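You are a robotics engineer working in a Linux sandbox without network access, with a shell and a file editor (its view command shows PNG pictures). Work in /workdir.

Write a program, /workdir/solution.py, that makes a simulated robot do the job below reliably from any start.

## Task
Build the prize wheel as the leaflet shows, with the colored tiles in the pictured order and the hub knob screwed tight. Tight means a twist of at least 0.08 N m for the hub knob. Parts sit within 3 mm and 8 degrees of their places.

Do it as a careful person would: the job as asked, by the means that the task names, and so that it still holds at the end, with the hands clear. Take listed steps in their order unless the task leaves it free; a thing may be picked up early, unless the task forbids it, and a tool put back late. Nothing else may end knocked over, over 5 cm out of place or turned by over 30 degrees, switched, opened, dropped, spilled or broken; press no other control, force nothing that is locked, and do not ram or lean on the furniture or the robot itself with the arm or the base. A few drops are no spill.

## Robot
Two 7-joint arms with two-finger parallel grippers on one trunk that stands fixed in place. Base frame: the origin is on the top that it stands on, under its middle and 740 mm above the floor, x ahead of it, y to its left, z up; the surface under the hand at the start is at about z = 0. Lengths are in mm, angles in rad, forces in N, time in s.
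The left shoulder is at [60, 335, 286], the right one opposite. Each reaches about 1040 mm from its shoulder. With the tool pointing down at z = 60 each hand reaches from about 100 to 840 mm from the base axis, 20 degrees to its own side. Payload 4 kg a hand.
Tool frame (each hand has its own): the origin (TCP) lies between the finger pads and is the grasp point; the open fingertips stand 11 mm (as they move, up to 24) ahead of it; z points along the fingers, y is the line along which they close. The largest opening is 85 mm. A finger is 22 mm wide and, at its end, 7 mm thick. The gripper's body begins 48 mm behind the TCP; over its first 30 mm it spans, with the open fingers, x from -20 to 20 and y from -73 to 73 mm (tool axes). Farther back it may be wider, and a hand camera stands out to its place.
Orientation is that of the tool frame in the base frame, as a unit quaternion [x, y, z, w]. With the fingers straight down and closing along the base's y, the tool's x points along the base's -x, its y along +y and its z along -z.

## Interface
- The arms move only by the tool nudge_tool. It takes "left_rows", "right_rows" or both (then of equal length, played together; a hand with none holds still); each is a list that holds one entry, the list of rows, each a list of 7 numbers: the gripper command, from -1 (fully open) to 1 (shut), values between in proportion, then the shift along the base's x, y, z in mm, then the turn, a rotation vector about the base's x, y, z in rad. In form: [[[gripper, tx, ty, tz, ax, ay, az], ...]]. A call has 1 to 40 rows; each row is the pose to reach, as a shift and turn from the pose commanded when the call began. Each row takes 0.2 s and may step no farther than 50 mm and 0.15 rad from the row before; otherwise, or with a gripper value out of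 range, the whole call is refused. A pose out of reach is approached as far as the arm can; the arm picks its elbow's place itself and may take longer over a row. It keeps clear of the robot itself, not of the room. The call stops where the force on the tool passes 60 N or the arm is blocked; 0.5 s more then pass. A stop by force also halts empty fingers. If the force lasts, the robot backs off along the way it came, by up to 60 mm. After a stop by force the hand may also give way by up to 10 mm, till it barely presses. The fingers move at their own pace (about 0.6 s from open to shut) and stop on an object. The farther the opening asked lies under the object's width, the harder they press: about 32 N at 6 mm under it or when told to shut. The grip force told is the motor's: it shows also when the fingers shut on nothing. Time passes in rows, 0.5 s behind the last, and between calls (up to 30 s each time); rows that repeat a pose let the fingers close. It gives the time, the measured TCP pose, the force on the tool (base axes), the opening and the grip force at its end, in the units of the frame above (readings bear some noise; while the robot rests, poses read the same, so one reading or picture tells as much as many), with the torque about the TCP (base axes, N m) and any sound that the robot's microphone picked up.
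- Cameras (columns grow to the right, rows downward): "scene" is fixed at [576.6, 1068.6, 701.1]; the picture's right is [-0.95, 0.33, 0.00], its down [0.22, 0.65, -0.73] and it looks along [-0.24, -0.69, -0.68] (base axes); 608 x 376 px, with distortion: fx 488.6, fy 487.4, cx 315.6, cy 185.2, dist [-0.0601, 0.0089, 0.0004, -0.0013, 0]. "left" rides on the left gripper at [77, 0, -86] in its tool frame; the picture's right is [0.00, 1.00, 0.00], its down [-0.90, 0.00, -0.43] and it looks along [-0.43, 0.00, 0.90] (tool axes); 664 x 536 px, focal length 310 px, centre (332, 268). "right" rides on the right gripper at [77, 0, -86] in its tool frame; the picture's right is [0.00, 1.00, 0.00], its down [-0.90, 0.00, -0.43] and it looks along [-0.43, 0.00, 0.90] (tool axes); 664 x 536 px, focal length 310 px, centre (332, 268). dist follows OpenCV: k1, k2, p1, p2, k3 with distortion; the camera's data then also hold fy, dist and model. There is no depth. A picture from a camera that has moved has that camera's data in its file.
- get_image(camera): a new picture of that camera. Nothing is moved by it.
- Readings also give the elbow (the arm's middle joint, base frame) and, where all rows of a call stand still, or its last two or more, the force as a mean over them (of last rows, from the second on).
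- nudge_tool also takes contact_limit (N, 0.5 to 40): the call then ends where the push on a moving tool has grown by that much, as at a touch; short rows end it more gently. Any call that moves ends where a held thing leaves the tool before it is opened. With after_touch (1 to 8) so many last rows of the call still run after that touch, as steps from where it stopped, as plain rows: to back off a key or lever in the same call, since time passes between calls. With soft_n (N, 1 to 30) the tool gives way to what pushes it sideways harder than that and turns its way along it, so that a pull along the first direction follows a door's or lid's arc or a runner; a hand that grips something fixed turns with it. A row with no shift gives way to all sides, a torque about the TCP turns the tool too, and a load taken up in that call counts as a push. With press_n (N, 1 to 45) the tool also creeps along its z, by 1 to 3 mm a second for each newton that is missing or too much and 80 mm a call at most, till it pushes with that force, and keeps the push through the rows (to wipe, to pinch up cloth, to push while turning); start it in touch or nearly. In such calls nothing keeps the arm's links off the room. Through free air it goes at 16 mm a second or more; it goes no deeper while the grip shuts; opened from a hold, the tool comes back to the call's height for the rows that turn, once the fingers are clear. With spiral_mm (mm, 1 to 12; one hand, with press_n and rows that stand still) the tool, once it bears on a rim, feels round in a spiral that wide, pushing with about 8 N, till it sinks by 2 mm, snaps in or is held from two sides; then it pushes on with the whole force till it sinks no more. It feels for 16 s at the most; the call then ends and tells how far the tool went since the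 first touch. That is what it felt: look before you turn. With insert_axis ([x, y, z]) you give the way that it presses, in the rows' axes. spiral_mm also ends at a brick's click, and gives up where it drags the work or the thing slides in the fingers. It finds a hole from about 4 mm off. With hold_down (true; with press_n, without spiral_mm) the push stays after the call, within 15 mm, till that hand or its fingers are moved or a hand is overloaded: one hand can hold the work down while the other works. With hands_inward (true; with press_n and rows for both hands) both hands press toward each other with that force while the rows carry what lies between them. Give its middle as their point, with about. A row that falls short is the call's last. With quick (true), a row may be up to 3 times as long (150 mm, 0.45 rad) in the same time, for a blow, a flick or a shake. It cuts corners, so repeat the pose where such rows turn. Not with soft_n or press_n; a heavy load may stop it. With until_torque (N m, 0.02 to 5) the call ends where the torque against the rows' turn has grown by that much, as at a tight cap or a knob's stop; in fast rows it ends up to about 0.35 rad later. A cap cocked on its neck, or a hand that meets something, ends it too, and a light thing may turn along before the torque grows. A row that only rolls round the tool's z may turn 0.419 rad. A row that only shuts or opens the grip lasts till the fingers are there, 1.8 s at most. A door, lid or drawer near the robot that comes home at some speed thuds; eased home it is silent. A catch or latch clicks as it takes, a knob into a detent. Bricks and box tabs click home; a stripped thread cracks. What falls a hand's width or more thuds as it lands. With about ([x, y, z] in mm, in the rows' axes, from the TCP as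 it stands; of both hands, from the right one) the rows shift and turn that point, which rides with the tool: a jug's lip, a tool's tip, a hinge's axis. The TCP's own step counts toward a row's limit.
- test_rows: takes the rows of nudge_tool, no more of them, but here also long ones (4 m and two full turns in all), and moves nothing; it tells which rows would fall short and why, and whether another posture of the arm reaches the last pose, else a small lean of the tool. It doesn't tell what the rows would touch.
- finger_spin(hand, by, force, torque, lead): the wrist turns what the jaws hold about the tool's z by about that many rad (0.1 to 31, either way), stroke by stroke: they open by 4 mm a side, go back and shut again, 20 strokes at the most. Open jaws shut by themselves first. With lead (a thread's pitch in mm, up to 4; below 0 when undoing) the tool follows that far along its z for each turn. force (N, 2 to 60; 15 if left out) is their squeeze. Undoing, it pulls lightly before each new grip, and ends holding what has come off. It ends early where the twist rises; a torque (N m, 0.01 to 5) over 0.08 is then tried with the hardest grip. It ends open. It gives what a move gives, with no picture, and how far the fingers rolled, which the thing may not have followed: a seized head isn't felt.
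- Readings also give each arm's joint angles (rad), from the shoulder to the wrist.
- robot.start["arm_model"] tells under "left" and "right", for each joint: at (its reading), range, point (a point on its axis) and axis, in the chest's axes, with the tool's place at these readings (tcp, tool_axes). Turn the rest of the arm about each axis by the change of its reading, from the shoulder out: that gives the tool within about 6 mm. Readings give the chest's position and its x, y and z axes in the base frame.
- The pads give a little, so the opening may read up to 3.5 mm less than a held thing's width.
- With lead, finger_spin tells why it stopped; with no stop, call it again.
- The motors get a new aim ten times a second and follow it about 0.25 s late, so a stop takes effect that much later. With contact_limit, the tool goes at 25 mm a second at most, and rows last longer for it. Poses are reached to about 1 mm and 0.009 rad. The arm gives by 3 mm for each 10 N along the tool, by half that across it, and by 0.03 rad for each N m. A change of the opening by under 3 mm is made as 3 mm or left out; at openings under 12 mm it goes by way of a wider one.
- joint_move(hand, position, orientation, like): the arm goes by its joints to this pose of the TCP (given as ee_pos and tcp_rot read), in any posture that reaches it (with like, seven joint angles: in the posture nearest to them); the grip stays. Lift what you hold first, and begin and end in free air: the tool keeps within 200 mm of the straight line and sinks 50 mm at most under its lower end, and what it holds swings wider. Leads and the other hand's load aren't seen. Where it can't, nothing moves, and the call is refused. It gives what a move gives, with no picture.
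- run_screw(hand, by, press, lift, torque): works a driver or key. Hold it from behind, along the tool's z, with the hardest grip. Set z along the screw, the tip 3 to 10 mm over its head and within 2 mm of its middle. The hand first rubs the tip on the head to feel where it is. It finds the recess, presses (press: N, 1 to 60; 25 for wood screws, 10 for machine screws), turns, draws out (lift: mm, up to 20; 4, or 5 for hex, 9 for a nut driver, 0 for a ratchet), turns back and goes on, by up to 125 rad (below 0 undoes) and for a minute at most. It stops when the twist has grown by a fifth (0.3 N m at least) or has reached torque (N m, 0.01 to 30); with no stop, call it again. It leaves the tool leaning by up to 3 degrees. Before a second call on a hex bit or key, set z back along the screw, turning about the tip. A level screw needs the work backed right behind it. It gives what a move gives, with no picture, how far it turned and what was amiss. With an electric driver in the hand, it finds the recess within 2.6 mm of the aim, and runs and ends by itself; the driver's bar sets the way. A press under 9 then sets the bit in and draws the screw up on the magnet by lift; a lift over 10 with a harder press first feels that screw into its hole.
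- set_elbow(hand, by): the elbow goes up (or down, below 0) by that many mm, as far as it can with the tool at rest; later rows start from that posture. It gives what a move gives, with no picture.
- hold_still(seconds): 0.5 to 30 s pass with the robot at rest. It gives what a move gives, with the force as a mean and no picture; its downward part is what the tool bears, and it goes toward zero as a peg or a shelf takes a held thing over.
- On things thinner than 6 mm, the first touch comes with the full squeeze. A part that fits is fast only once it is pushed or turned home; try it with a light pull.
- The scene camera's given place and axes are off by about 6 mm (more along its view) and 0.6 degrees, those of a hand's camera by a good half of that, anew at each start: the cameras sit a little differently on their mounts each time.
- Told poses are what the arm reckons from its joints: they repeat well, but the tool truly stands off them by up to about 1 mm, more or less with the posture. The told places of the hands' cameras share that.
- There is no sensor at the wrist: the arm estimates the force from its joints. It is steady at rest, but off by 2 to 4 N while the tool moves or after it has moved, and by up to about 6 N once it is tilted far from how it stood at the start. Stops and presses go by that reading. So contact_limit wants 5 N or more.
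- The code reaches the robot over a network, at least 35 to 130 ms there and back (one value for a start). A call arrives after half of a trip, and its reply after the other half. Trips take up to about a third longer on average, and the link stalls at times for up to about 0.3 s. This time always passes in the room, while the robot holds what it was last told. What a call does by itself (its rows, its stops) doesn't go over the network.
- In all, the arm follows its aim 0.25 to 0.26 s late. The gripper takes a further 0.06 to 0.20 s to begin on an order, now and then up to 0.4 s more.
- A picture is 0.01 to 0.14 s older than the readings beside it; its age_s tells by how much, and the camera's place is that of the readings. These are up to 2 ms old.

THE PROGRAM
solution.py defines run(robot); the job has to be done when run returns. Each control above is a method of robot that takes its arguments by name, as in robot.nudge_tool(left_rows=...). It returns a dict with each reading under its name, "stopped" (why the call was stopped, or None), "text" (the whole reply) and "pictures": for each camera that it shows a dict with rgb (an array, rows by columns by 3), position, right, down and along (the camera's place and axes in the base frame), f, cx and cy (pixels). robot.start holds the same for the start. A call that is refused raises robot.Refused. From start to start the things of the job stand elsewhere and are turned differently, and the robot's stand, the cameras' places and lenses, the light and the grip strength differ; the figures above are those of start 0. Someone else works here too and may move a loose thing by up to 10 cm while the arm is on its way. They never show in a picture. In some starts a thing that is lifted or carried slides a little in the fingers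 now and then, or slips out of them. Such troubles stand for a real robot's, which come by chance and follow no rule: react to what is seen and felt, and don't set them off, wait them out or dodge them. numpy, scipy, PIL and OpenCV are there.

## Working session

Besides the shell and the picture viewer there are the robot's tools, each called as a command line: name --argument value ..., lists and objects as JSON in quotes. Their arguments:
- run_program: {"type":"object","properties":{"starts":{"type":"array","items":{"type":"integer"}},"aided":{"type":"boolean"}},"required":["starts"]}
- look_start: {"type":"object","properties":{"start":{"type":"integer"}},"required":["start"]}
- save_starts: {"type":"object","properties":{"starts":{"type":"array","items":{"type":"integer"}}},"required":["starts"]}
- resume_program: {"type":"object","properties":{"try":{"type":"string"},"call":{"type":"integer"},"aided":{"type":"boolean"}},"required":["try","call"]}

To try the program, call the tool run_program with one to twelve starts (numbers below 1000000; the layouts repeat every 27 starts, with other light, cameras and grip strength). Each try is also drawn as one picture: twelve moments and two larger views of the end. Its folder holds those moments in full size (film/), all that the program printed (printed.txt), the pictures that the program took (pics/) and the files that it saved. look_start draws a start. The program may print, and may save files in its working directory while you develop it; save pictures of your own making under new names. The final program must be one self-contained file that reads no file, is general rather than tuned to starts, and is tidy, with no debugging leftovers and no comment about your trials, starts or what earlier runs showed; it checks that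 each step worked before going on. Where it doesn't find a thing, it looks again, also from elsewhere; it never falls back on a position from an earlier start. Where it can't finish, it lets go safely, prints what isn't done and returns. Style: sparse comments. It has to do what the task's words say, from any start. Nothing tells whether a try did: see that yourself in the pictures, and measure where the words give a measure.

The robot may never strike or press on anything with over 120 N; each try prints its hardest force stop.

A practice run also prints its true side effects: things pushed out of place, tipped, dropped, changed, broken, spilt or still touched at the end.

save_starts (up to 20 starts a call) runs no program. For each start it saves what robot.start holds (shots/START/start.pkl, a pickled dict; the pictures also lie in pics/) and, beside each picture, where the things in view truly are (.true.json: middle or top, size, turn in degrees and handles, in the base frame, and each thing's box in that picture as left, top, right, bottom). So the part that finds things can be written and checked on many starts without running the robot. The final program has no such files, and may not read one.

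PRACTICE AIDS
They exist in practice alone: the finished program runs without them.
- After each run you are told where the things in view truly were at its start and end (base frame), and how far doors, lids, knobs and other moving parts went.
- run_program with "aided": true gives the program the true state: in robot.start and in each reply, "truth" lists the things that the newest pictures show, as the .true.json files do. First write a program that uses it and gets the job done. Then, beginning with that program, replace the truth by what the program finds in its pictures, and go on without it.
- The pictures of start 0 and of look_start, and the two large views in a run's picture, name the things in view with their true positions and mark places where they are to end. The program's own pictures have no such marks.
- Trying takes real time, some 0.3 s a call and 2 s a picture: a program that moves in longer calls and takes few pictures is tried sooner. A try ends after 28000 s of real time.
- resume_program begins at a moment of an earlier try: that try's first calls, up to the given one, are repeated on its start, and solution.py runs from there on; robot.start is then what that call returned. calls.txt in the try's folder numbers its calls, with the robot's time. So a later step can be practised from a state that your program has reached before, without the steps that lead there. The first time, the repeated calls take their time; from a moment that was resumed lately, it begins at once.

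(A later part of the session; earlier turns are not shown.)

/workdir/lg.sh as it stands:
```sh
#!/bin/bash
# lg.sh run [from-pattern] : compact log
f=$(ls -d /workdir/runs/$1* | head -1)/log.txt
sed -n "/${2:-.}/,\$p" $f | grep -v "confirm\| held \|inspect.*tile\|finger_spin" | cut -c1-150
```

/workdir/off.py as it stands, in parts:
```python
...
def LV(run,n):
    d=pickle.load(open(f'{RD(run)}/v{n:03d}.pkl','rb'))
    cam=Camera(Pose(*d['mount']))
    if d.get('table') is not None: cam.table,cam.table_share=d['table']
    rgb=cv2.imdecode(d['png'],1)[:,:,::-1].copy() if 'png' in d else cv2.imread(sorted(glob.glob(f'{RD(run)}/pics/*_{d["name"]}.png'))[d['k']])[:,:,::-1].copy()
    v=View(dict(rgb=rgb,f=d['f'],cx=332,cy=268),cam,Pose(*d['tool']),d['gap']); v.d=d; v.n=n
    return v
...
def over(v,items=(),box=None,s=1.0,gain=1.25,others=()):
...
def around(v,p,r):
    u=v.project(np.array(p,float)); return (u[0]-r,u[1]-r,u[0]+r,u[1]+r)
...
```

run_program --starts '[84,87,92,99,101,105]'

```text
start 84: the program ran to its end; ended at 1183 s after 850 calls; force stops 0; side effects: none; picture: runs/034_start84/film.png
truly, at the start (base frame, mm): prize wheel foot middle [359.0, 331.0, 36.0], turned -131.0 degrees; ball bearing middle [433.0, 674.0, 16.0], turned -133.0 degrees; wooden wheel middle [617.0, 460.0, 16.0], turned -125.0 degrees; prize tile middle [274.0, 146.0, 7.0], turned -153.0 degrees; brass peg middle [470.0, 647.0, 27.0], turned -135.0 degrees; prize tile middle [150.0, 271.0, 7.0], turned -165.0 degrees; brass peg middle [442.0, 619.0, 27.0], turned -135.0 degrees; brass peg middle [414.0, 590.0, 27.0], turned -135.0 degrees; prize tile middle [182.0, 71.0, 7.0], turned -131.0 degrees; brass peg middle [385.0, 562.0, 27.0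], turned -135.0 degrees; prize tile middle [220.0, 206.0, 7.0], turned -128.0 degrees; brass peg middle [357.0, 534.0, 27.0], turned -135.0 degrees; brass peg middle [329.0, 506.0, 27.0], turned -135.0 degrees; nylon washer middle [391.0, 627.0, 17.0], turned -135.0 degrees; pointer post middle [231.0, 440.0, 44.0], turned -135.0 degrees; red pointer middle [181.0, 393.0, 22.0], turned -135.0 degrees
truly, at the end (base frame, mm): prize wheel foot middle [359.0, 331.0, 36.0], turned -130.0 degrees; wooden wheel middle [382.0, 358.0, 41.0], turned -130.0 degrees; prize tile middle [371.0, 300.0, 37.0], turned -11.0 degrees; brass peg middle [291.0, 374.0, 49.0], turned -160.0 degrees; prize tile middle [427.0, 319.0, 37.0], turned 49.0 degrees; brass peg middle [351.0, 445.0, 49.0], turned -160.0 degrees; prize tile middle [439.0, 377.0, 37.0], turned 109.0 degrees; brass peg middle [442.0, 428.0, 49.0], turned -161.0 degrees; prize tile middle [393.0, 416.0, 36.0], turned 171.0 degrees; brass peg middle [473.0, 341.0, 49.0], turned -160.0 degrees; prize tile middle [336.0, 396.0, 37.0], turned -131.0 degrees; brass peg middle [413.0, 270.0, 49.0], turned 168.0 degrees; prize tile middle [326.0, 337.0, 37.0], turned -71.0 degrees; brass peg middle [322.0, 287.0, 49.0], turned -162.0 degrees; nylon washer middle [382.0, 357.0, 59.0], turned -169.0 degrees; pointer post middle [300.0, 262.0, 46.0], turned 139.0 degrees
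The prize wheel is built.

start 87: the program ran to its end; ended at 928 s after 620 calls; force stops 0; side effects: none; picture: runs/034_start87/film.png
truly, at the start (base frame, mm): prize wheel foot middle [384.0, 316.0, 36.0], turned -118.0 degrees; ball bearing middle [435.0, 675.0, 15.0], turned -142.0 degrees; wooden wheel middle [584.0, 500.0, 16.0], turned -135.0 degrees; prize tile middle [294.0, 130.0, 7.0], turned -161.0 degrees; brass peg middle [470.0, 647.0, 27.0], turned -135.0 degrees; prize tile middle [158.0, 252.0, 7.0], turned -134.0 degrees; brass peg middle [442.0, 619.0, 27.0], turned -135.0 degrees; prize tile middle [147.0, 125.0, 7.0], turned -131.0 degrees; brass peg middle [414.0, 590.0, 27.0], turned -135.0 degrees; prize tile middle [216.0, 51.0, 7.0], turned -113.0 degrees; brass peg middle [385.0, 562.0, 27.0], turned -135.0 degrees; prize tile middle [223.0, 203.0, 7.0], turned -125.0 degrees; brass peg middle [357.0, 534.0, 27.0], turned -135.0 degrees; prize tile middle [24.0, 202.0, 7.0], turned -134.0 degrees; brass peg middle [329.0, 506.0, 27.0], turned -135.0 degrees; nylon washer middle [391.0, 627.0, 17.0], turned -135.0 degrees
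truly, at the end (base frame, mm): prize wheel foot middle [384.0, 316.0, 36.0], turned -118.0 degrees; wooden wheel middle [400.0, 347.0, 41.0], turned -116.0 degrees; prize tile middle [404.0, 288.0, 37.0], turned 4.0 degrees; brass peg middle [308.0, 340.0, 49.0], turned -176.0 degrees; prize tile middle [454.0, 321.0, 37.0], turned 64.0 degrees; brass peg middle [349.0, 423.0, 49.0], turned -146.0 degrees; prize tile middle [450.0, 380.0, 37.0], turned 124.0 degrees; brass peg middle [441.0, 430.0, 49.0], turned -147.0 degrees; prize tile middle [397.0, 406.0, 37.0], turned -176.0 degrees; prize tile middle [348.0, 372.0, 37.0], turned -116.0 degrees; brass peg middle [452.0, 270.0, 49.0], turned -178.0 degrees; prize tile middle [352.0, 313.0, 37.0], turned -56.0 degrees; brass peg middle [360.0, 263.0, 49.0], turned -178.0 degrees; nylon washer middle [400.0, 346.0, 59.0], turned -179.0 degrees; pointer post middle [342.0, 235.0, 46.0], turned 153.0 degrees; red pointer middle [349.0, 251.0, 80.0], turned -115.0 degrees
The prize wheel is built.

start 92: the program ran to its end; ended at 940 s after 705 calls; force stops 0; side effects: wheel knob on the floor; picture: runs/034_start92/film.png
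truly, at the start (base frame, mm): prize wheel foot middle [370.0, 350.0, 36.0], turned -135.0 degrees; ball bearing middle [437.0, 675.0, 15.0], turned -111.0 degrees; wooden wheel middle [588.0, 472.0, 16.0], turned -133.0 degrees; prize tile middle [355.0, 126.0, 7.0], turned -119.0 degrees; brass peg middle [470.0, 647.0, 27.0], turned -135.0 degrees; prize tile middle [128.0, 277.0, 7.0], turned -133.0 degrees; brass peg middle [442.0, 619.0, 27.0], turned -135.0 degrees; prize tile middle [143.0, 134.0, 7.0], turned -151.0 degrees; brass peg middle [414.0, 590.0, 27.0], turned -135.0 degrees; prize tile middle [229.0, 57.0, 7.0], turned -116.0 degrees; brass peg middle [385.0, 562.0, 27.0], turned -135.0 degrees; prize tile middle [237.0, 233.0, 7.0], turned -162.0 degrees; brass peg middle [357.0, 534.0, 27.0], turned -135.0 degrees; brass peg middle [329.0, 506.0, 27.0], turned -135.0 degrees; nylon washer middle [393.0, 628.0, 17.0], turned -139.0 degrees; pointer post middle [231.0, 440.0, 44.0], turned -135.0 degrees
truly, at the end (base frame, mm): prize wheel foot middle [370.0, 350.0, 36.0], turned -135.0 degrees; wooden wheel middle [395.0, 374.0, 41.0], turned -133.0 degrees; prize tile middle [382.0, 317.0, 36.0], turned -14.0 degrees; prize tile middle [438.0, 334.0, 37.0], turned 47.0 degrees; brass peg middle [442.0, 619.0, 27.0], turned -135.0 degrees; prize tile middle [452.0, 392.0, 37.0], turned 107.0 degrees; brass peg middle [414.0, 590.0, 27.0], turned -135.0 degrees; prize tile middle [409.0, 432.0, 37.0], turned 167.0 degrees; brass peg middle [385.0, 562.0, 27.0], turned -135.0 degrees; prize tile middle [352.0, 415.0, 36.0], turned -133.0 degrees; brass peg middle [357.0, 534.0, 27.0], turned -135.0 degrees; prize tile middle [339.0,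 358.0, 36.0], turned -74.0 degrees; brass peg middle [342.0, 450.0, 4.0], turned 6.0 degrees; nylon washer middle [523.0, 537.0, 2.0], turned -158.0 degrees; pointer post middle [231.0, 440.0, 44.0], turned -135.0 degrees; red pointer middle [185.0, 381.0, 22.0], turned -134.0 degrees
Stopped: the peg can't be taken up.
Not in place: peg, peg, peg, peg, peg, peg, washer, knob, post, pointer.

start 99: the program ran to its end; ended at 1253 s after 832 calls; force stops 0; side effects: none; picture: runs/034_start99/film.png
truly, at the start (base frame, mm): prize wheel foot middle [376.0, 334.0, 36.0], turned -135.0 degrees; ball bearing middle [434.0, 675.0, 15.0], turned -138.0 degrees; wooden wheel middle [602.0, 504.0, 16.0], turned -132.0 degrees; prize tile middle [290.0, 150.0, 7.0], turned -150.0 degrees; brass peg middle [470.0, 647.0, 27.0], turned -135.0 degrees; prize tile middle [141.0, 269.0, 7.0], turned -138.0 degrees; brass peg middle [442.0, 619.0, 27.0], turned -135.0 degrees; prize tile middle [149.0, 127.0, 7.0], turned -128.0 degrees; brass peg middle [414.0, 590.0, 27.0], turned -135.0 degrees; prize tile middle [209.0, 73.0, 7.0], turned -134.0 degrees; brass peg middle [385.0, 562.0, 27.0], turned -135.0 degrees; prize tile middle [221.0, 239.0, 7.0], turned -136.0 degrees; brass peg middle [357.0, 534.0, 27.0], turned -135.0 degrees; prize tile middle [85.0, 166.0, 7.0], turned -132.0 degrees; brass peg middle [329.0, 506.0, 27.0], turned -135.0 degrees; nylon washer middle [391.0, 627.0, 17.0], turned -135.0 degrees
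truly, at the end (base frame, mm): prize wheel foot middle [376.0, 335.0, 36.0], turned -135.0 degrees; wooden wheel middle [401.0, 359.0, 41.0], turned -135.0 degrees; prize tile middle [386.0, 302.0, 37.0], turned -16.0 degrees; brass peg middle [312.0, 383.0, 49.0], turned -165.0 degrees; prize tile middle [443.0, 318.0, 37.0], turned 45.0 degrees; brass peg middle [377.0, 449.0, 49.0], turned -165.0 degrees; prize tile middle [459.0, 375.0, 37.0], turned 105.0 degrees; brass peg middle [467.0, 425.0, 49.0], turned -165.0 degrees; prize tile middle [416.0, 417.0, 37.0], turned 166.0 degrees; brass peg middle [491.0, 336.0, 49.0], turned -165.0 degrees; prize tile middle [360.0, 400.0, 37.0], turned -135.0 degrees; brass peg middle [425.0, 270.0, 49.0], turned 164.0 degrees; prize tile middle [344.0, 343.0, 37.0], turned -75.0 degrees; brass peg middle [336.0, 294.0, 49.0], turned 164.0 degrees; nylon washer middle [401.0, 359.0, 59.0], turned -165.0 degrees; pointer post middle [313.0, 270.0, 46.0], turned 134.0 degrees
Not in place: pointer.

start 101: the program ran to its end; ended at 1045 s after 3199 calls; force stops 0; side effects: none; picture: runs/034_start101/film.png
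truly, at the start (base frame, mm): prize wheel foot middle [394.0, 304.0, 36.0], turned -134.0 degrees; ball bearing middle [440.0, 670.0, 15.0], turned -147.0 degrees; wooden wheel middle [563.0, 496.0, 16.0], turned -136.0 degrees; prize tile middle [326.0, 112.0, 7.0], turned -131.0 degrees; brass peg middle [470.0, 647.0, 27.0], turned -135.0 degrees; prize tile middle [148.0, 281.0, 7.0], turned -115.0 degrees; brass peg middle [442.0, 619.0, 27.0], turned -135.0 degrees; prize tile middle [124.0, 115.0, 7.0], turned -147.0 degrees; brass peg middle [414.0, 590.0, 27.0], turned -135.0 degrees; prize tile middle [196.0, 31.0, 7.0], turned -106.0 degrees; brass peg middle [385.0, 562.0, 27.0], turned -135.0 degrees; prize tile middle [277.0, 171.0, 7.0], turned -128.0 degrees; brass peg middle [357.0, 534.0, 27.0], turned -135.0 degrees; prize tile middle [57.0, 197.0, 7.0], turned -110.0 degrees; brass peg middle [329.0, 506.0, 27.0], turned -135.0 degrees; nylon washer middle [391.0, 627.0, 17.0], turned -135.0 degrees
truly, at the end (base frame, mm): prize wheel foot middle [393.0, 304.0, 36.0], turned -134.0 degrees; wooden wheel middle [417.0, 329.0, 41.0], turned -120.0 degrees; prize tile middle [418.0, 269.0, 37.0], turned 1.0 degrees; brass peg middle [324.0, 328.0, 49.0], turned -133.0 degrees; prize tile middle [468.0, 300.0, 37.0], turned 60.0 degrees; brass peg middle [370.0, 409.0, 49.0], turned -149.0 degrees; prize tile middle [468.0, 359.0, 37.0], turned 121.0 degrees; brass peg middle [463.0, 409.0, 49.0], turned -150.0 degrees; prize tile middle [416.0, 388.0, 37.0], turned -180.0 degrees; brass peg middle [509.0, 330.0, 49.0], turned -151.0 degrees; prize tile middle [366.0, 358.0, 37.0], turned -120.0 degrees; brass peg middle [464.0, 249.0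, 49.0], turned 178.0 degrees; prize tile middle [366.0, 299.0, 37.0], turned -60.0 degrees; brass peg middle [371.0, 248.0, 49.0], turned -151.0 degrees; nylon washer middle [417.0, 329.0, 59.0], turned 85.0 degrees; pointer post middle [231.0, 440.0, 44.0], turned -135.0 degrees
Stopped: the knob is not to be seen.
Not in place: knob, post, pointer.

start 105: the program ran to its end; ended at 1219 s after 833 calls; force stops 1, the hardest at 60 N; side effects: none; picture: runs/034_start105/film.png
truly, at the start (base frame, mm): prize wheel foot middle [379.0, 321.0, 36.0], turned -135.0 degrees; ball bearing middle [436.0, 672.0, 16.0], turned -145.0 degrees; wooden wheel middle [555.0, 518.0, 16.0], turned -126.0 degrees; prize tile middle [300.0, 133.0, 7.0], turned -156.0 degrees; brass peg middle [470.0, 647.0, 27.0], turned -135.0 degrees; prize tile middle [140.0, 273.0, 7.0], turned -120.0 degrees; brass peg middle [442.0, 619.0, 27.0], turned -135.0 degrees; prize tile middle [119.0, 112.0, 7.0], turned -136.0 degrees; brass peg middle [414.0, 590.0, 27.0], turned -135.0 degrees; prize tile middle [208.0, 68.0, 7.0], turned -141.0 degrees; brass peg middle [385.0, 562.0, 27.0], turned -135.0 degrees; prize tile middle [221.0, 211.0, 7.0], turned -126.0 degrees; brass peg middle [357.0, 534.0, 27.0], turned -135.0 degrees; brass peg middle [329.0, 506.0, 27.0], turned -135.0 degrees; nylon washer middle [391.0, 627.0, 17.0], turned -135.0 degrees; pointer post middle [231.0, 440.0, 44.0], turned -135.0 degrees
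truly, at the end (base frame, mm): prize wheel foot middle [380.0, 320.0, 36.0], turned -136.0 degrees; wooden wheel middle [405.0, 344.0, 41.0], turned -135.0 degrees; prize tile middle [389.0, 287.0, 37.0], turned -16.0 degrees; brass peg middle [315.0, 368.0, 49.0], turned -165.0 degrees; prize tile middle [446.0, 302.0, 37.0], turned 44.0 degrees; brass peg middle [381.0, 433.0, 49.0], turned -166.0 degrees; prize tile middle [461.0, 359.0, 37.0], turned 105.0 degrees; brass peg middle [470.0, 409.0, 49.0], turned -166.0 degrees; prize tile middle [420.0, 400.0, 37.0], turned 165.0 degrees; brass peg middle [494.0, 319.0, 49.0], turned -166.0 degrees; prize tile middle [364.0, 385.0, 37.0], turned -135.0 degrees; brass peg middle [428.0, 254.0, 49.0], turned 164.0 degrees; prize tile middle [346.0, 328.0, 37.0], turned -75.0 degrees; brass peg middle [339.0, 279.0, 49.0], turned 164.0 degrees; nylon washer middle [405.0, 344.0, 59.0], turned -146.0 degrees; pointer post middle [315.0, 256.0, 46.0], turned 134.0 degrees
The prize wheel is built.
```

```bash
cd /workdir; ./lg.sh 034_start92 | grep -v "tile" | cut -c1-170 | head -120
```

```text
[21 v3] recognise wheel True [586.92 473.21   2.64] yaw 47.1 tilt 0.0
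[21 v3] calibrated [ 76.22  -1.88 -83.34] yaw 90.3 tilt 25.1 sup 0.92/0
[50 v6] recognise rack True [400.28 576.89  -0.95] yaw 45.1 tilt 0.0
[75 v8] recognise stand True [200.12 409.18  -0.6 ] yaw 45.0 tilt 0.0
[89 v10] recognise washer True [393.07 628.92  17.52] yaw 45.1 tilt 0.0
[89 v10] recognise bearing True [437.95 675.01  14.97] yaw 45.0 tilt 20.8
[89 v10] recognise knob True [372.36 617.92  26.55] yaw 164.2 tilt 138.8
[106 v12] recognise post True [231.99 441.13  42.79] yaw 44.5 tilt 0.0
[106 v12] recognise pointer True [173.57 369.25  22.  ] yaw -134.4 tilt 0.0
[131 v22] recognise foot True [395.32 374.81  -0.86] yaw -134.6 tilt 0.0
[131 v22] CHECKPOINT 72 bearing
[131 v22] plan bearing 0.77 [ 0.    0.   21.48] yaw -0.0 tilt 180.0 22
[143 v25] taken bearing [438.55 674.85  15.11] yaw 45.1 tilt 21.0 sup 0.62/187 [-0.13  0.03  0.01]
[154 v27] touch bearing [-0.08 -0.38 42.95] [-0.9, 2.2, -0.6]
[156 v27] press bearing 7 [ 0.32 -0.48 41.15] [-1.9, 1.0, 7.5]
[156 v28] in bearing True [ 0.6   0.08 40.77] yaw -0.2 tilt 0.2
[162 v30] inspect bearing 0.69 1.00 [ 0.56  0.28 41.03] 0.09
[170 v30] tamp bearing 12 [ 0.22 -0.24 39.53] [-3.6, 2.0, 12.0]
[172 v30] tamp bearing 18 [ 0.12 -0.04 37.33] [-4.8, 1.7, 17.2]
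[175 v30] tamp bearing 24 [ 0.42 -0.14 26.23] [-4.7, 2.8, 17.7]
[177 v30] tamp bearing 24 [ 0.32 -0.14 16.53] [-4.3, 2.1, 18.5]
[179 v30] tamp bearing 24 [ 0.22 -0.14  7.53] [-3.6, 3.3, 19.1]
[182 v30] tamp bearing 24 [1.02 0.76 0.43] [-5.0, 3.9, 26.7]
[184 v30] tamp bearing 24 [1.32 0.96 0.83] [-3.1, 4.9, 23.8]
[192 v32] inspect bearing 0.73 1.00 [0.83 0.08 1.54] 0.14
[192 v32] CHECKPOINT 114 wheel
[192 v32] plan wheel 0.03 [ 0.    0.   36.23] yaw 90.0 tilt 180.0 34
[196 v34] TROUBLE the wheel is not where it was
[203 v36] recognise wheel True [681.5  505.11  -0.39] yaw -132.5 tilt 0.0
[203 v36] plan wheel 0.07 [ 0.    0.   36.23] yaw 90.0 tilt 180.0 34
[212 v39] taken wheel [681.02 505.29  -0.57] yaw -132.5 tilt 0.3 sup 0.83/520 [-0.45  0.05 -0.29]
[216 v39] TROUBLE the wheel slipped out
[220 v41] recognise wheel True [552.68 452.29  -0.12] yaw -8.8 tilt 0.0
[220 v41] plan wheel 0.03 [ 0.    0.   36.23] yaw 60.0 tilt 180.0 34
[229 v44] taken wheel [552.37 452.65  -0.46] yaw -126.4 tilt 0.2 sup 0.60/459 [-0.78  0.03  0.11]
[245 v46] touch wheel [-0.22 -0.46  5.44] [-1.3, 0.9, -2.8]
[246 v46] press wheel 7 [-0.22 -0.46  5.34] [-2.9, 0.8, 4.9]
[246 v47] in wheel True [-0.34 -0.03  0.75] yaw 0.2 tilt 0.0
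[254 v49] inspect wheel 0.88 1.00 [0.11 0.06 0.83] 0.15
[295 v60]     unreachable [369.33 140.47  17.64] yaw -150.1 tilt 144.9 [ 1.01  0.7   0.42  2.5  -0.33  0.62  0.47] [1.06 0.78 0.   2.29 1.45 0.62 0.13
[496 v109] CHECKPOINT 361 peg
[496 v109] plan peg 2.63 [ 0.    0.   31.29] yaw -60.0 tilt 180.0 9.60
[504 v112] taken peg [329.05 506.14  25.66] yaw 44.9 tilt 0.2 sup 0.39/59 [ 0.15 -0.17 -0.11]
[508 v112] TROUBLE the peg slipped out
[512 v114] recognise peg False [330.6 378.4  19. ] yaw 0.0 tilt 0.0
[519 v116] recognise peg False [330.6 378.4  19. ] yaw 0.0 tilt 0.0
[531 v119] recognise peg True [347.47 468.71  11.69] yaw -102.8 tilt 134.7
[531 v119] TROUBLE the peg can't be taken up
[538 v121] recognise peg False [347.47 468.71  11.69] yaw -102.8 tilt 134.7
[546 v123] recognise peg False [347.47 468.71  11.69] yaw -102.8 tilt 134.7
[558 v126] recognise peg False [347.47 468.71  11.69] yaw -102.8 tilt 134.7
[563 v128] recognise peg False [347.47 468.71  11.69] yaw -102.8 tilt 134.7
[579 v132] recognise peg True [390.35 628.35   1.76] yaw 9.2 tilt 8.4
[579 v132] plan washer 5.93 [ 7.75 -4.48 19.11] yaw -30.0 tilt 170.0 26
[604 v135] taken washer [393.66 629.06  17.45] yaw 45.2 tilt 0.1 sup 0.91/109 [-0.23 -0.04  0.32]
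[605 v135]     left nudge_tool {} F [-1.9, 4.4, -0.2] gap 24.00 ['heard: thud, thud']
[619 v138] recognise peg True [342.44 462.83   5.28] yaw -89.4 tilt 135.3
[619 v138] TROUBLE the peg can't be taken up
[626 v140] recognise peg False [342.44 462.83   5.28] yaw -89.4 tilt 135.3
[633 v142] recognise peg False [342.44 462.83   5.28] yaw -89.4 tilt 135.3
[645 v145] recognise peg False [342.44 462.83   5.28] yaw -89.4 tilt 135.3
[650 v147] recognise peg False [342.44 462.83   5.28] yaw -89.4 tilt 135.3
[664 v151] recognise peg False [342.44 462.83   5.28] yaw -89.4 tilt 135.3
[673 v153]     unreachable [-35.29  66.46 345.  ] yaw -109.9 tilt 180.0 [ 0.38 -0.07 -0.2   1.8  -0.01  1.41  0.03] [ 1.91 -0.07  0.    1.81 -0.    1.
[676 v154] recognise peg False [342.44 462.83   5.28] yaw -89.4 tilt 135.3
[707 v161] recognise peg False [342.44 462.83   5.28] yaw -89.4 tilt 135.3
[707 v161]     unreachable [-73.5  160.36 135.  ] yaw -57.9 tilt 145.6 [ 0.02  0.58  0.2   1.66 -0.14  0.92 -1.37] [ 1.69  0.43  0.    2.23 -0.43  1.0
[707 v161] recognise peg False [342.44 462.83   5.28] yaw -89.4 tilt 135.3
[736 v168] recognise peg False [342.44 462.83   5.28] yaw -89.4 tilt 135.3
[742 v170] recognise peg False [342.44 462.83   5.28] yaw -89.4 tilt 135.3
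[752 v172]     unreachable [-35.29  66.46 345.  ] yaw 124.0 tilt 180.0 [ 0.02 -0.07 -0.52  1.79 -0.04  1.41  2.26] [ 1.91 -0.07  0.    1.81 -0.    1.4
[770 v175] recognise peg False [342.44 462.83   5.28] yaw -89.4 tilt 135.3
[770 v175] TROUBLE the peg is not to be seen
[774 v177] recognise peg False [342.44 462.83   5.28] yaw -89.4 tilt 135.3
[788 v179] recognise peg False [342.44 462.83   5.28] yaw -89.4 tilt 135.3
[802 v182] recognise peg False [342.44 462.83   5.28] yaw -89.4 tilt 135.3
[809 v184] recognise peg True [335.68 457.27  -3.34] yaw 123.8 tilt 56.2
[809 v184] TROUBLE the peg can't be taken up
[832 v186] recognise peg False [335.68 457.27  -3.34] yaw 123.8 tilt 56.2
[839 v188] recognise peg False [335.68 457.27  -3.34] yaw 123.8 tilt 56.2
[851 v191] recognise peg False [335.68 457.27  -3.34] yaw 123.8 tilt 56.2
[857 v193] recognise peg True [337.55 457.85  -2.9 ] yaw 5.0 tilt 124.3
[857 v193] TROUBLE the peg can't be taken up
[866 v195] recognise peg False [337.55 457.85  -2.9 ] yaw 5.0 tilt 124.3
[873 v197] recognise peg True [418.26 591.53  19.01] yaw -81.7 tilt 0.0
[873 v197] plan peg 3.10 [ 0.    0.   31.29] yaw 90.0 tilt 180.0 9.60
[880 v198] TROUBLE the peg is not where it was
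[885 v200] recognise peg True [348.72 468.73  12.86] yaw -49.9 tilt 135.7
[885 v200] TROUBLE the peg can't be taken up
[892 v202] recognise peg False [348.72 468.73  12.86] yaw -49.9 tilt 135.7
[899 v204] recognise peg False [348.72 468.73  12.86] yaw -49.9 tilt 135.7
[912 v207] recognise peg False [348.72 468.73  12.86] yaw -49.9 tilt 135.7
[917 v209] recognise peg False [348.72 468.73  12.86] yaw -49.9 tilt 135.7
[934 v213] recognise peg True [344.05 467.57  14.66] yaw -40.9 tilt 156.2
[934 v213] TROUBLE the peg can't be taken up
[937 v213] TROUBLE the peg can't be taken up
```

View /workdir/runs/034_start92/film.png

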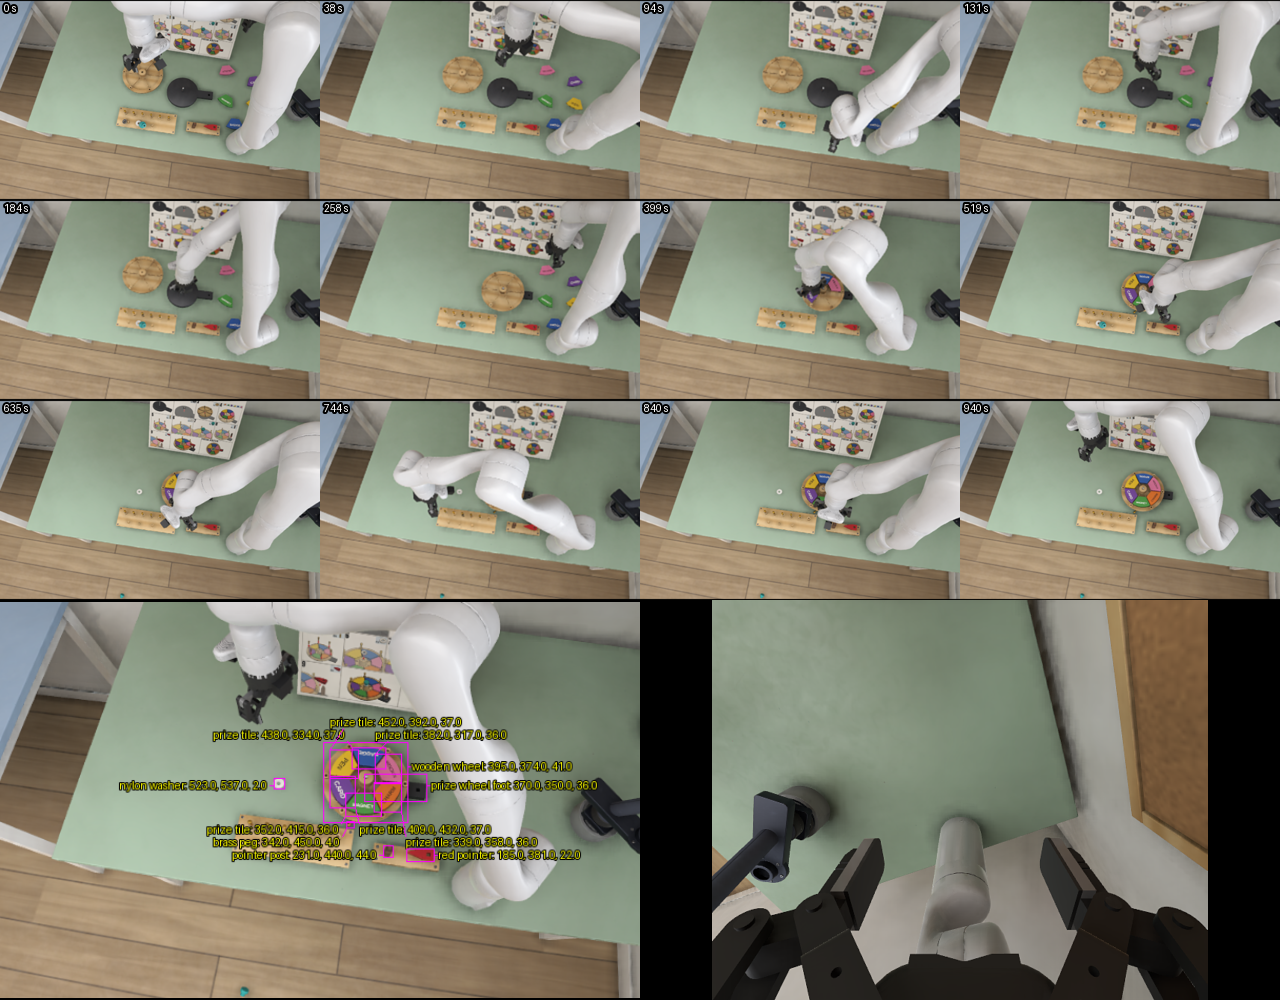

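```bash
cd /workdir; cat > v1.py <<'EOF'
from off import *
R='034_start92'
ims=[]
for n in (113,115,117,118,119,121):
    v=LV(R,n); b=around(v,(342,450,4),80); ims.append(cv2.resize(over(v,[],b,2.5),(400,400)))
cv2.imwrite('v/a.png',np.vstack([np.hstack(ims[:3]),np.hstack(ims[3:])]))
EOF
python3 v1.py; grep -n "" runs/034_start92/calls.txt | sed -n '128,140p;362,378p' | cut -c1-200; for s in 99 101 105; do echo == $s; ./lg.sh 034_start$s "CHECKPOINT.*washer" | grep -v "recognise knob False\|unreachable" | cut -c1-150 | head -48; done
```

```text
128:128 206.1 s nudge_tool
129:129 206.2 s get_image
130:130 207.6 s nudge_tool
131:131 207.7 s get_image
132:132 210.2 s nudge_tool
133:133 211.7 s nudge_tool
134:134 211.8 s get_image
135:135 213.3 s nudge_tool
136:136 213.5 s test_rows
137:137 215.6 s nudge_tool
138:138 216.6 s nudge_tool
139:139 216.7 s test_rows
140:140 217.1 s test_rows
362:362 497.0 s test_rows
363:363 499.6 s nudge_tool
364:364 499.7 s get_image
365:365 500.9 s nudge_tool
366:366 501.0 s get_image
367:367 503.3 s nudge_tool
368:368 504.5 s nudge_tool
369:369 504.6 s get_image
370:370 506.3 s nudge_tool
371:371 506.5 s test_rows
372:372 508.1 s nudge_tool
373:373 509.2 s nudge_tool
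374:374 509.3 s test_rows
375:375 509.4 s test_rows
376:376 510.6 s nudge_tool
377:377 510.7 s get_image
378:378 512.4 s nudge_tool
== 99
[616 v139] CHECKPOINT 447 washer
[616 v139] plan washer 0.07 [ 0.    0.   20.37] yaw -90.0 tilt 180.0 26
[625 v142] taken washer [391.59 626.97  17.38] yaw 45.3 tilt 0.3 sup 0.86/117 [-0.13 -0.01 -0.15]
[636 v144] touch washer [-0.37 -0.2   1.84] [-1.1, 2.4, 1.6]
[638 v144] press washer 7 [-0.17 -0.2   1.84] [-1.8, 2.3, 6.2]
[638 v145] in washer True [-0.25  0.1   2.04] yaw -0.1 tilt 0.3
[644 v147] inspect washer 0.68 0.88 [-0.14  0.45  3.11] 0.35
[652 v147] tamp washer 12 [ 0.4  -0.53  0.11] [-1.4, 0.0, 11.0]
[658 v149] inspect washer 0.67 0.87 [-0.09  0.37  3.3 ] 0.21
[666 v149] tamp washer 12 [0.61 0.62 0.14] [-4.2, 1.6, 12.2]
[674 v151] inspect washer 0.68 0.87 [-0.26  0.62  2.56] 0.24
[674 v151] CHECKPOINT 495 knob
[674 v151] plan knob 14.58 [15.15  8.75  6.52] yaw 30.0 tilt 110.0 29.60
[692 v154] taken knob [336.23 561.3   21.8 ] yaw 23.9 tilt 67.0 sup 0.66/165 [ 0.1  -0.14  0.14]
[709 v157] recognise knob True [513.02 528.65  12.79] yaw -57.4 tilt 69.7
[709 v157] plan knob 9.55 [ 9.25  5.34 18.73] yaw -150.0 tilt 140.0 29.60
[723 v160] taken knob [514.21 528.72  12.58] yaw -56.5 tilt 68.8 sup 0.66/74 [-0.22 -0.02 -0.27]
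[746 v163] recognise knob True [533.15 529.73  12.67] yaw 90.2 tilt 0.0
[746 v163] plan knob 0.02 [ 0.    0.   22.62] yaw -150.0 tilt 180.0 29.60
[753 v166] taken knob [533.03 530.21  11.97] yaw 90.2 tilt 0.1 sup 0.50/116 [ 0.09  0.05 -0.31]
[762 v168] touch knob [ 0.51 -0.06  9.61] [-0.9, -1.8, 1.5]
[764 v168] press knob 7 [ 0.31 -0.06  9.31] [-2.4, -1.8, 6.1]
[764 v169] in knob True [ 0.08 -0.15  9.45] yaw -0.4 tilt 0.1
[953 v171] inspect knob 0.60 0.94 [-0.27  0.22  0.05] 0.27
[953 v171] CHECKPOINT 567 post
[953 v171] plan post 1.22 [-1.33  0.   32.23] yaw 180.0 tilt 175.0 14
[964 v174] taken post [231.71 440.05  43.46] yaw -134.7 tilt 0.2 sup 0.78/123 [ 0.28  0.12 -0.2 ]
[975 v176] touch post [ 0.11 -0.3   0.81] [-0.6, -0.6, 2.3]
[977 v176] press post 10 [ 0.21 -0.4   0.71] [-2.1, -0.2, 10.7]
[977 v177] in post True [-0.1   0.06  0.92] yaw -0.2 tilt 0.2
[984 v179] inspect post 0.90 0.85 [-0.05 -0.15  0.44] 0.85
[984 v179] CHECKPOINT 591 pointer
[984 v179] plan pointer 7.22 [-9.08  0.   21.47] yaw 180.0 tilt 155.0 24
[994 v182] taken pointer [174.93 393.56  22.03] yaw -134.9 tilt 0.0 sup 0.85/225 [-0.06  0.01  0.55]
[1004 v184] touch pointer [ 0.08  0.25 -0.19] [0.8, 0.9, 1.6]
[1005 v184] press pointer 10 [ 0.38  0.35 -0.29] [0.2, 0.9, 9.8]
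[1005 v185] in pointer True [-0.72  0.16 -0.34] yaw -0.1 tilt 0.0
[1012 v187] inspect pointer 0.16 0.55 [ 0.42 -0.62  2.57] 0.46
[1020 v191] inspect peg 0.83 0.63 [-0.56 -0.5  -0.33] 0.38
[1020 v191] inspect peg 0.91 0.59 [-0.05 -0.21  0.08] 0.11
[1020 v191] inspect peg 0.80 0.70 [ 0.25 -0.39 -0.22] 0.08
[1020 v191] inspect peg 0.73 0.55 [ 0.13 -0.11 -0.23] 0.33
[1020 v191] inspect peg 0.67 0.61 [ 0.32 -0.3   0.39] 0.23
[1020 v191] inspect peg 0.88 0.65 [-0.13 -0.22  0.49] 0.16
[1020 v191] inspect knob 0.68 0.94 [-0.46  0.15  0.04] 0.44
[1020 v191] inspect pointer 0.30 0.00 [ 0.26 -0.21 -1.33] 1.29
[1027 v193] inspect pointer 0.10 0.61 [ 0.29  0.46 -0.63] 0.55
[1039 v195] inspect pointer 0.19 0.61 [0.35 0.63 9.65] 0.44
== 101
[622 v143] CHECKPOINT 609 washer
[622 v143] plan washer 0.09 [ 0.    0.   20.37] yaw 90.0 tilt 180.0 26
[630 v146] taken washer [391.53 627.39  17.56] yaw 44.9 tilt 0.2 sup 0.74/119 [ 0.13 -0.04 -0.37]
[640 v148] touch washer [0.05 0.24 2.18] [-0.2, 0.0, 2.6]
[642 v148] press washer 7 [0.15 0.24 2.18] [-1.2, 0.0, 7.7]
[642 v149] in washer True [0.13 0.2  2.24] yaw -0.1 tilt 0.0
[648 v151] inspect washer 0.69 0.93 [-0.11 -0.45 -0.11] 0.22
[648 v151] CHECKPOINT 633 knob
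[648 v151] plan knob 0.10 [ 0.    0.   22.62] yaw 90.0 tilt 180.0 29.60
[656 v154] taken knob [298.75 532.88  19.6 ] yaw 45.1 tilt 0.3 sup 0.58/95 [-0.33  0.03 -0.06]
[667 v156] touch knob [0.45 1.79 5.43] [-0.3, 3.5, 3.4]
[669 v156] press knob 7 [0.05 1.79 5.53] [0.6, 5.6, 7.6]
[669 v157] in knob True [-0.48  1.5   5.42] yaw 0.1 tilt 0.3
[711 v159] inspect knob 0.21 0.00 [-0.89  0.17  4.06] 0.12
[717 v161] recognise knob True [409.19 301.95  47.56] yaw 56.6 tilt 30.1
[717 v161] plan knob 9.10 [ 6.11  3.53 25.37] yaw -150.0 tilt 160.0 29.60
[728 v164] taken knob [410.71 301.35  48.05] yaw 56.5 tilt 29.6 sup 0.67/84 [ 0.11 -0.19  0.63]
[742 v167] recognise knob True [273.61 131.7   13.03] yaw 30.0 tilt 0.0
[742 v167] plan knob 0.08 [ 0.    0.   22.62] yaw -120.0 tilt 180.0 29.60
[749 v170] taken knob [273.67 132.36  12.  ] yaw 30.2 tilt 0.3 sup 0.67/116 [0.43 0.05 0.69]
[759 v172] touch knob [-0.08 -0.61  8.8 ] [-3.1, 0.4, 1.9]
[760 v172] press knob 7 [-0.18 -0.51  6.4 ] [-1.9, 1.2, 0.4]
[760 v173] in knob True [1.24 3.   5.45] yaw -2.8 tilt 27.6
[767 v175] touch knob [ 0.42 -0.48 12.13] [-2.3, 2.6, 2.2]
[767 v176] in knob True [-0.36 -0.14 11.98] yaw -0.2 tilt 0.1
[800 v178] inspect knob 0.38 0.00 [0.83 1.21 3.79] 0.06
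[804 v180] recognise knob True [450.55 301.95  55.51] yaw -80.1 tilt 180.0
[804 v180] plan knob 28.30 [-11.29  -6.52 -23.38] yaw 30.0 tilt 60.0 17.80
[821 v183] taken knob [451.58 302.12  56.47] yaw -79.9 tilt 179.1 sup 0.72/104 [ 0.97 -0.08  0.2 ]
[848 v186] recognise knob True [519.89 491.65  14.86] yaw -102.2 tilt 97.3
[848 v186] TROUBLE the knob can't be taken up
[881 v188] recognise knob True [519.03 492.12  15.43] yaw -102.0 tilt 97.3
[881 v188] TROUBLE the knob can't be taken up
[912 v189]     left nudge_tool {} F [-1.5, 1.6, 1.9] gap 85.30 ['left hand out of reach, approached as far as the arm can: row 7 (row 7: joint 4 at it
[912 v189] TROUBLE the arm did not get there
[912 v189] TROUBLE the knob is not to be seen
[938 v189] TROUBLE the knob is not to be seen
[973 v189] TROUBLE the knob is not to be seen
[1009 v189] TROUBLE the knob is not to be seen
[1045 v189] TROUBLE the knob is not to be seen
[1045 v189]     left nudge_tool {} F [0.0, 0.8, 1.9] gap 85.30 ['left hand out of reach, approached as far as the arm can: row 1 (row 1: joint 4 at it
[1045 v189] TROUBLE the arm did not get there
== 105
[615 v146] CHECKPOINT 467 washer
[615 v146] plan washer 0.06 [ 0.    0.   20.37] yaw -60.0 tilt 180.0 26
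[623 v149] taken washer [391.33 626.89  17.36] yaw 45.2 tilt 0.2 sup 0.83/110 [-0.36  0.02 -0.09]
[633 v151] touch washer [-0.76  0.29  1.68] [1.0, -1.5, 2.2]
[635 v151] press washer 7 [-0.56  0.29  1.58] [-0.3, -1.7, 4.9]
[635 v152] in washer True [-0.19  0.63  1.82] yaw -0.1 tilt 0.1
[641 v154] inspect washer 0.65 0.87 [0.04 0.19 3.28] 0.20
[648 v154] tamp washer 12 [ 0.79 -0.77 -0.47] [-2.1, -1.5, 11.8]
[656 v156] inspect washer 0.65 0.88 [-0.09  0.25  3.1 ] 0.22
[664 v156] tamp washer 12 [ 0.52 -0.1  -0.32] [-1.7, -2.4, 12.8]
[670 v158] inspect washer 0.67 0.87 [0.06 0.09 3.38] 0.22
[670 v158] plan washer 0.28 [ 0.    0.   20.37] yaw -60.0 tilt 180.0 26
[680 v160] TROUBLE the fingers missed the washer
[685 v162] recognise washer True [403.84 345.67  61.57] yaw 18.4 tilt 0.0
[693 v162] tamp washer 12 [0.79 0.43 0.02] [-0.3, -1.4, 10.4]
[700 v164] inspect washer 0.65 0.89 [-0.44 -0.02  2.54] 0.20
[700 v164] CHECKPOINT 542 knob
[700 v164] plan knob 16.31 [15.15  8.75  6.52] yaw 30.0 tilt 110.0 29.60
[716 v167] taken knob [334.97 561.79  21.54] yaw 27.5 tilt 68.3 sup 0.58/170 [ 0.13  0.02 -0.13]
[734 v170] recognise knob True [501.76 510.98  12.73] yaw -60.3 tilt 70.4
[734 v170] plan knob 10.75 [10.18  5.88 17.75] yaw -150.0 tilt 135.0 29.60
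[750 v173] taken knob [502.88 510.56  12.33] yaw -57.8 tilt 68.6 sup 0.77/98 [ 0.51  0.06 -0.28]
[772 v176] recognise knob True [501.22 489.53  11.65] yaw 59.7 tilt 8.2
[772 v176] plan knob 0.12 [ 0.    0.   22.62] yaw -120.0 tilt 180.0 29.60
[781 v179] taken knob [501.03 490.53  11.4 ] yaw 59.8 tilt 6.8 sup 0.36/119 [-0.18  0.11  0.45]
[791 v181] touch knob [ 0.39 -1.37  6.87] [-0.1, -1.2, 1.8]
[793 v181] press knob 7 [ 0.29 -1.57  6.27] [0.8, -2.6, 6.4]
[793 v182] in knob True [-0.57 -0.83  6.5 ] yaw -0.1 tilt 0.2
[824 v184] inspect knob 0.17 0.13 [-0.16 -0.11  8.54] 0.16
[835 v188] recognise knob True [376.44 336.08  47.94] yaw 51.3 tilt 27.7
[835 v188] plan knob 5.06 [ 4.62 -2.67 25.92] yaw 150.0 tilt 165.0 29.60
[845 v191] taken knob [376.39 336.14  48.64] yaw 52.0 tilt 29.7 sup 0.70/97 [-0.33  0.02  0.23]
[861 v194] recognise knob True [502.26 508.49  12.64] yaw -30.1 tilt 0.0
[861 v194] plan knob 0.05 [ 0.    0.   22.62] yaw 150.0 tilt 180.0 29.60
[868 v197] taken knob [502.96 508.08  11.64] yaw -30.2 tilt 0.3 sup 0.72/121 [ 0.36  0.09 -0.2 ]
[878 v199] touch knob [-0.16 -0.16  5.32] [-0.6, -2.5, 3.8]
[879 v199] press knob 7 [-0.16 -0.16  5.32] [-0.9, -2.2, 6.2]
[879 v200] in knob True [0.04 0.04 5.53] yaw 0.3 tilt 0.3
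[1056 v202] inspect knob 0.61 0.93 [-0.23 -0.15  0.38] 0.14
[1056 v202] CHECKPOINT 675 post
[1056 v202] plan post 1.22 [-1.33  0.   32.23] yaw 180.0 tilt 175.0 14
[1066 v205] taken post [231.36 440.87  43.8 ] yaw -135.5 tilt 0.2 sup 0.71/116 [ 0.39 -0.02  0.17]
[1076 v207] touch post [ 0.56 -0.14 12.03] [0.0, -1.5, 3.4]
[1078 v207] press post 10 [ 1.06 -0.54  6.13] [1.0, -5.5, 3.6]
[1079 v207] press post 18 [ 0.96 -0.64  0.33] [0.8, -3.1, 16.9]
[1079 v208] in post True [-0.78 -0.25  0.35] yaw 0.2 tilt 0.0
[1086 v210] inspect post 0.92 0.83 [0.28 0.35 0.22] 1.21
[1086 v210] CHECKPOINT 700 pointer
```

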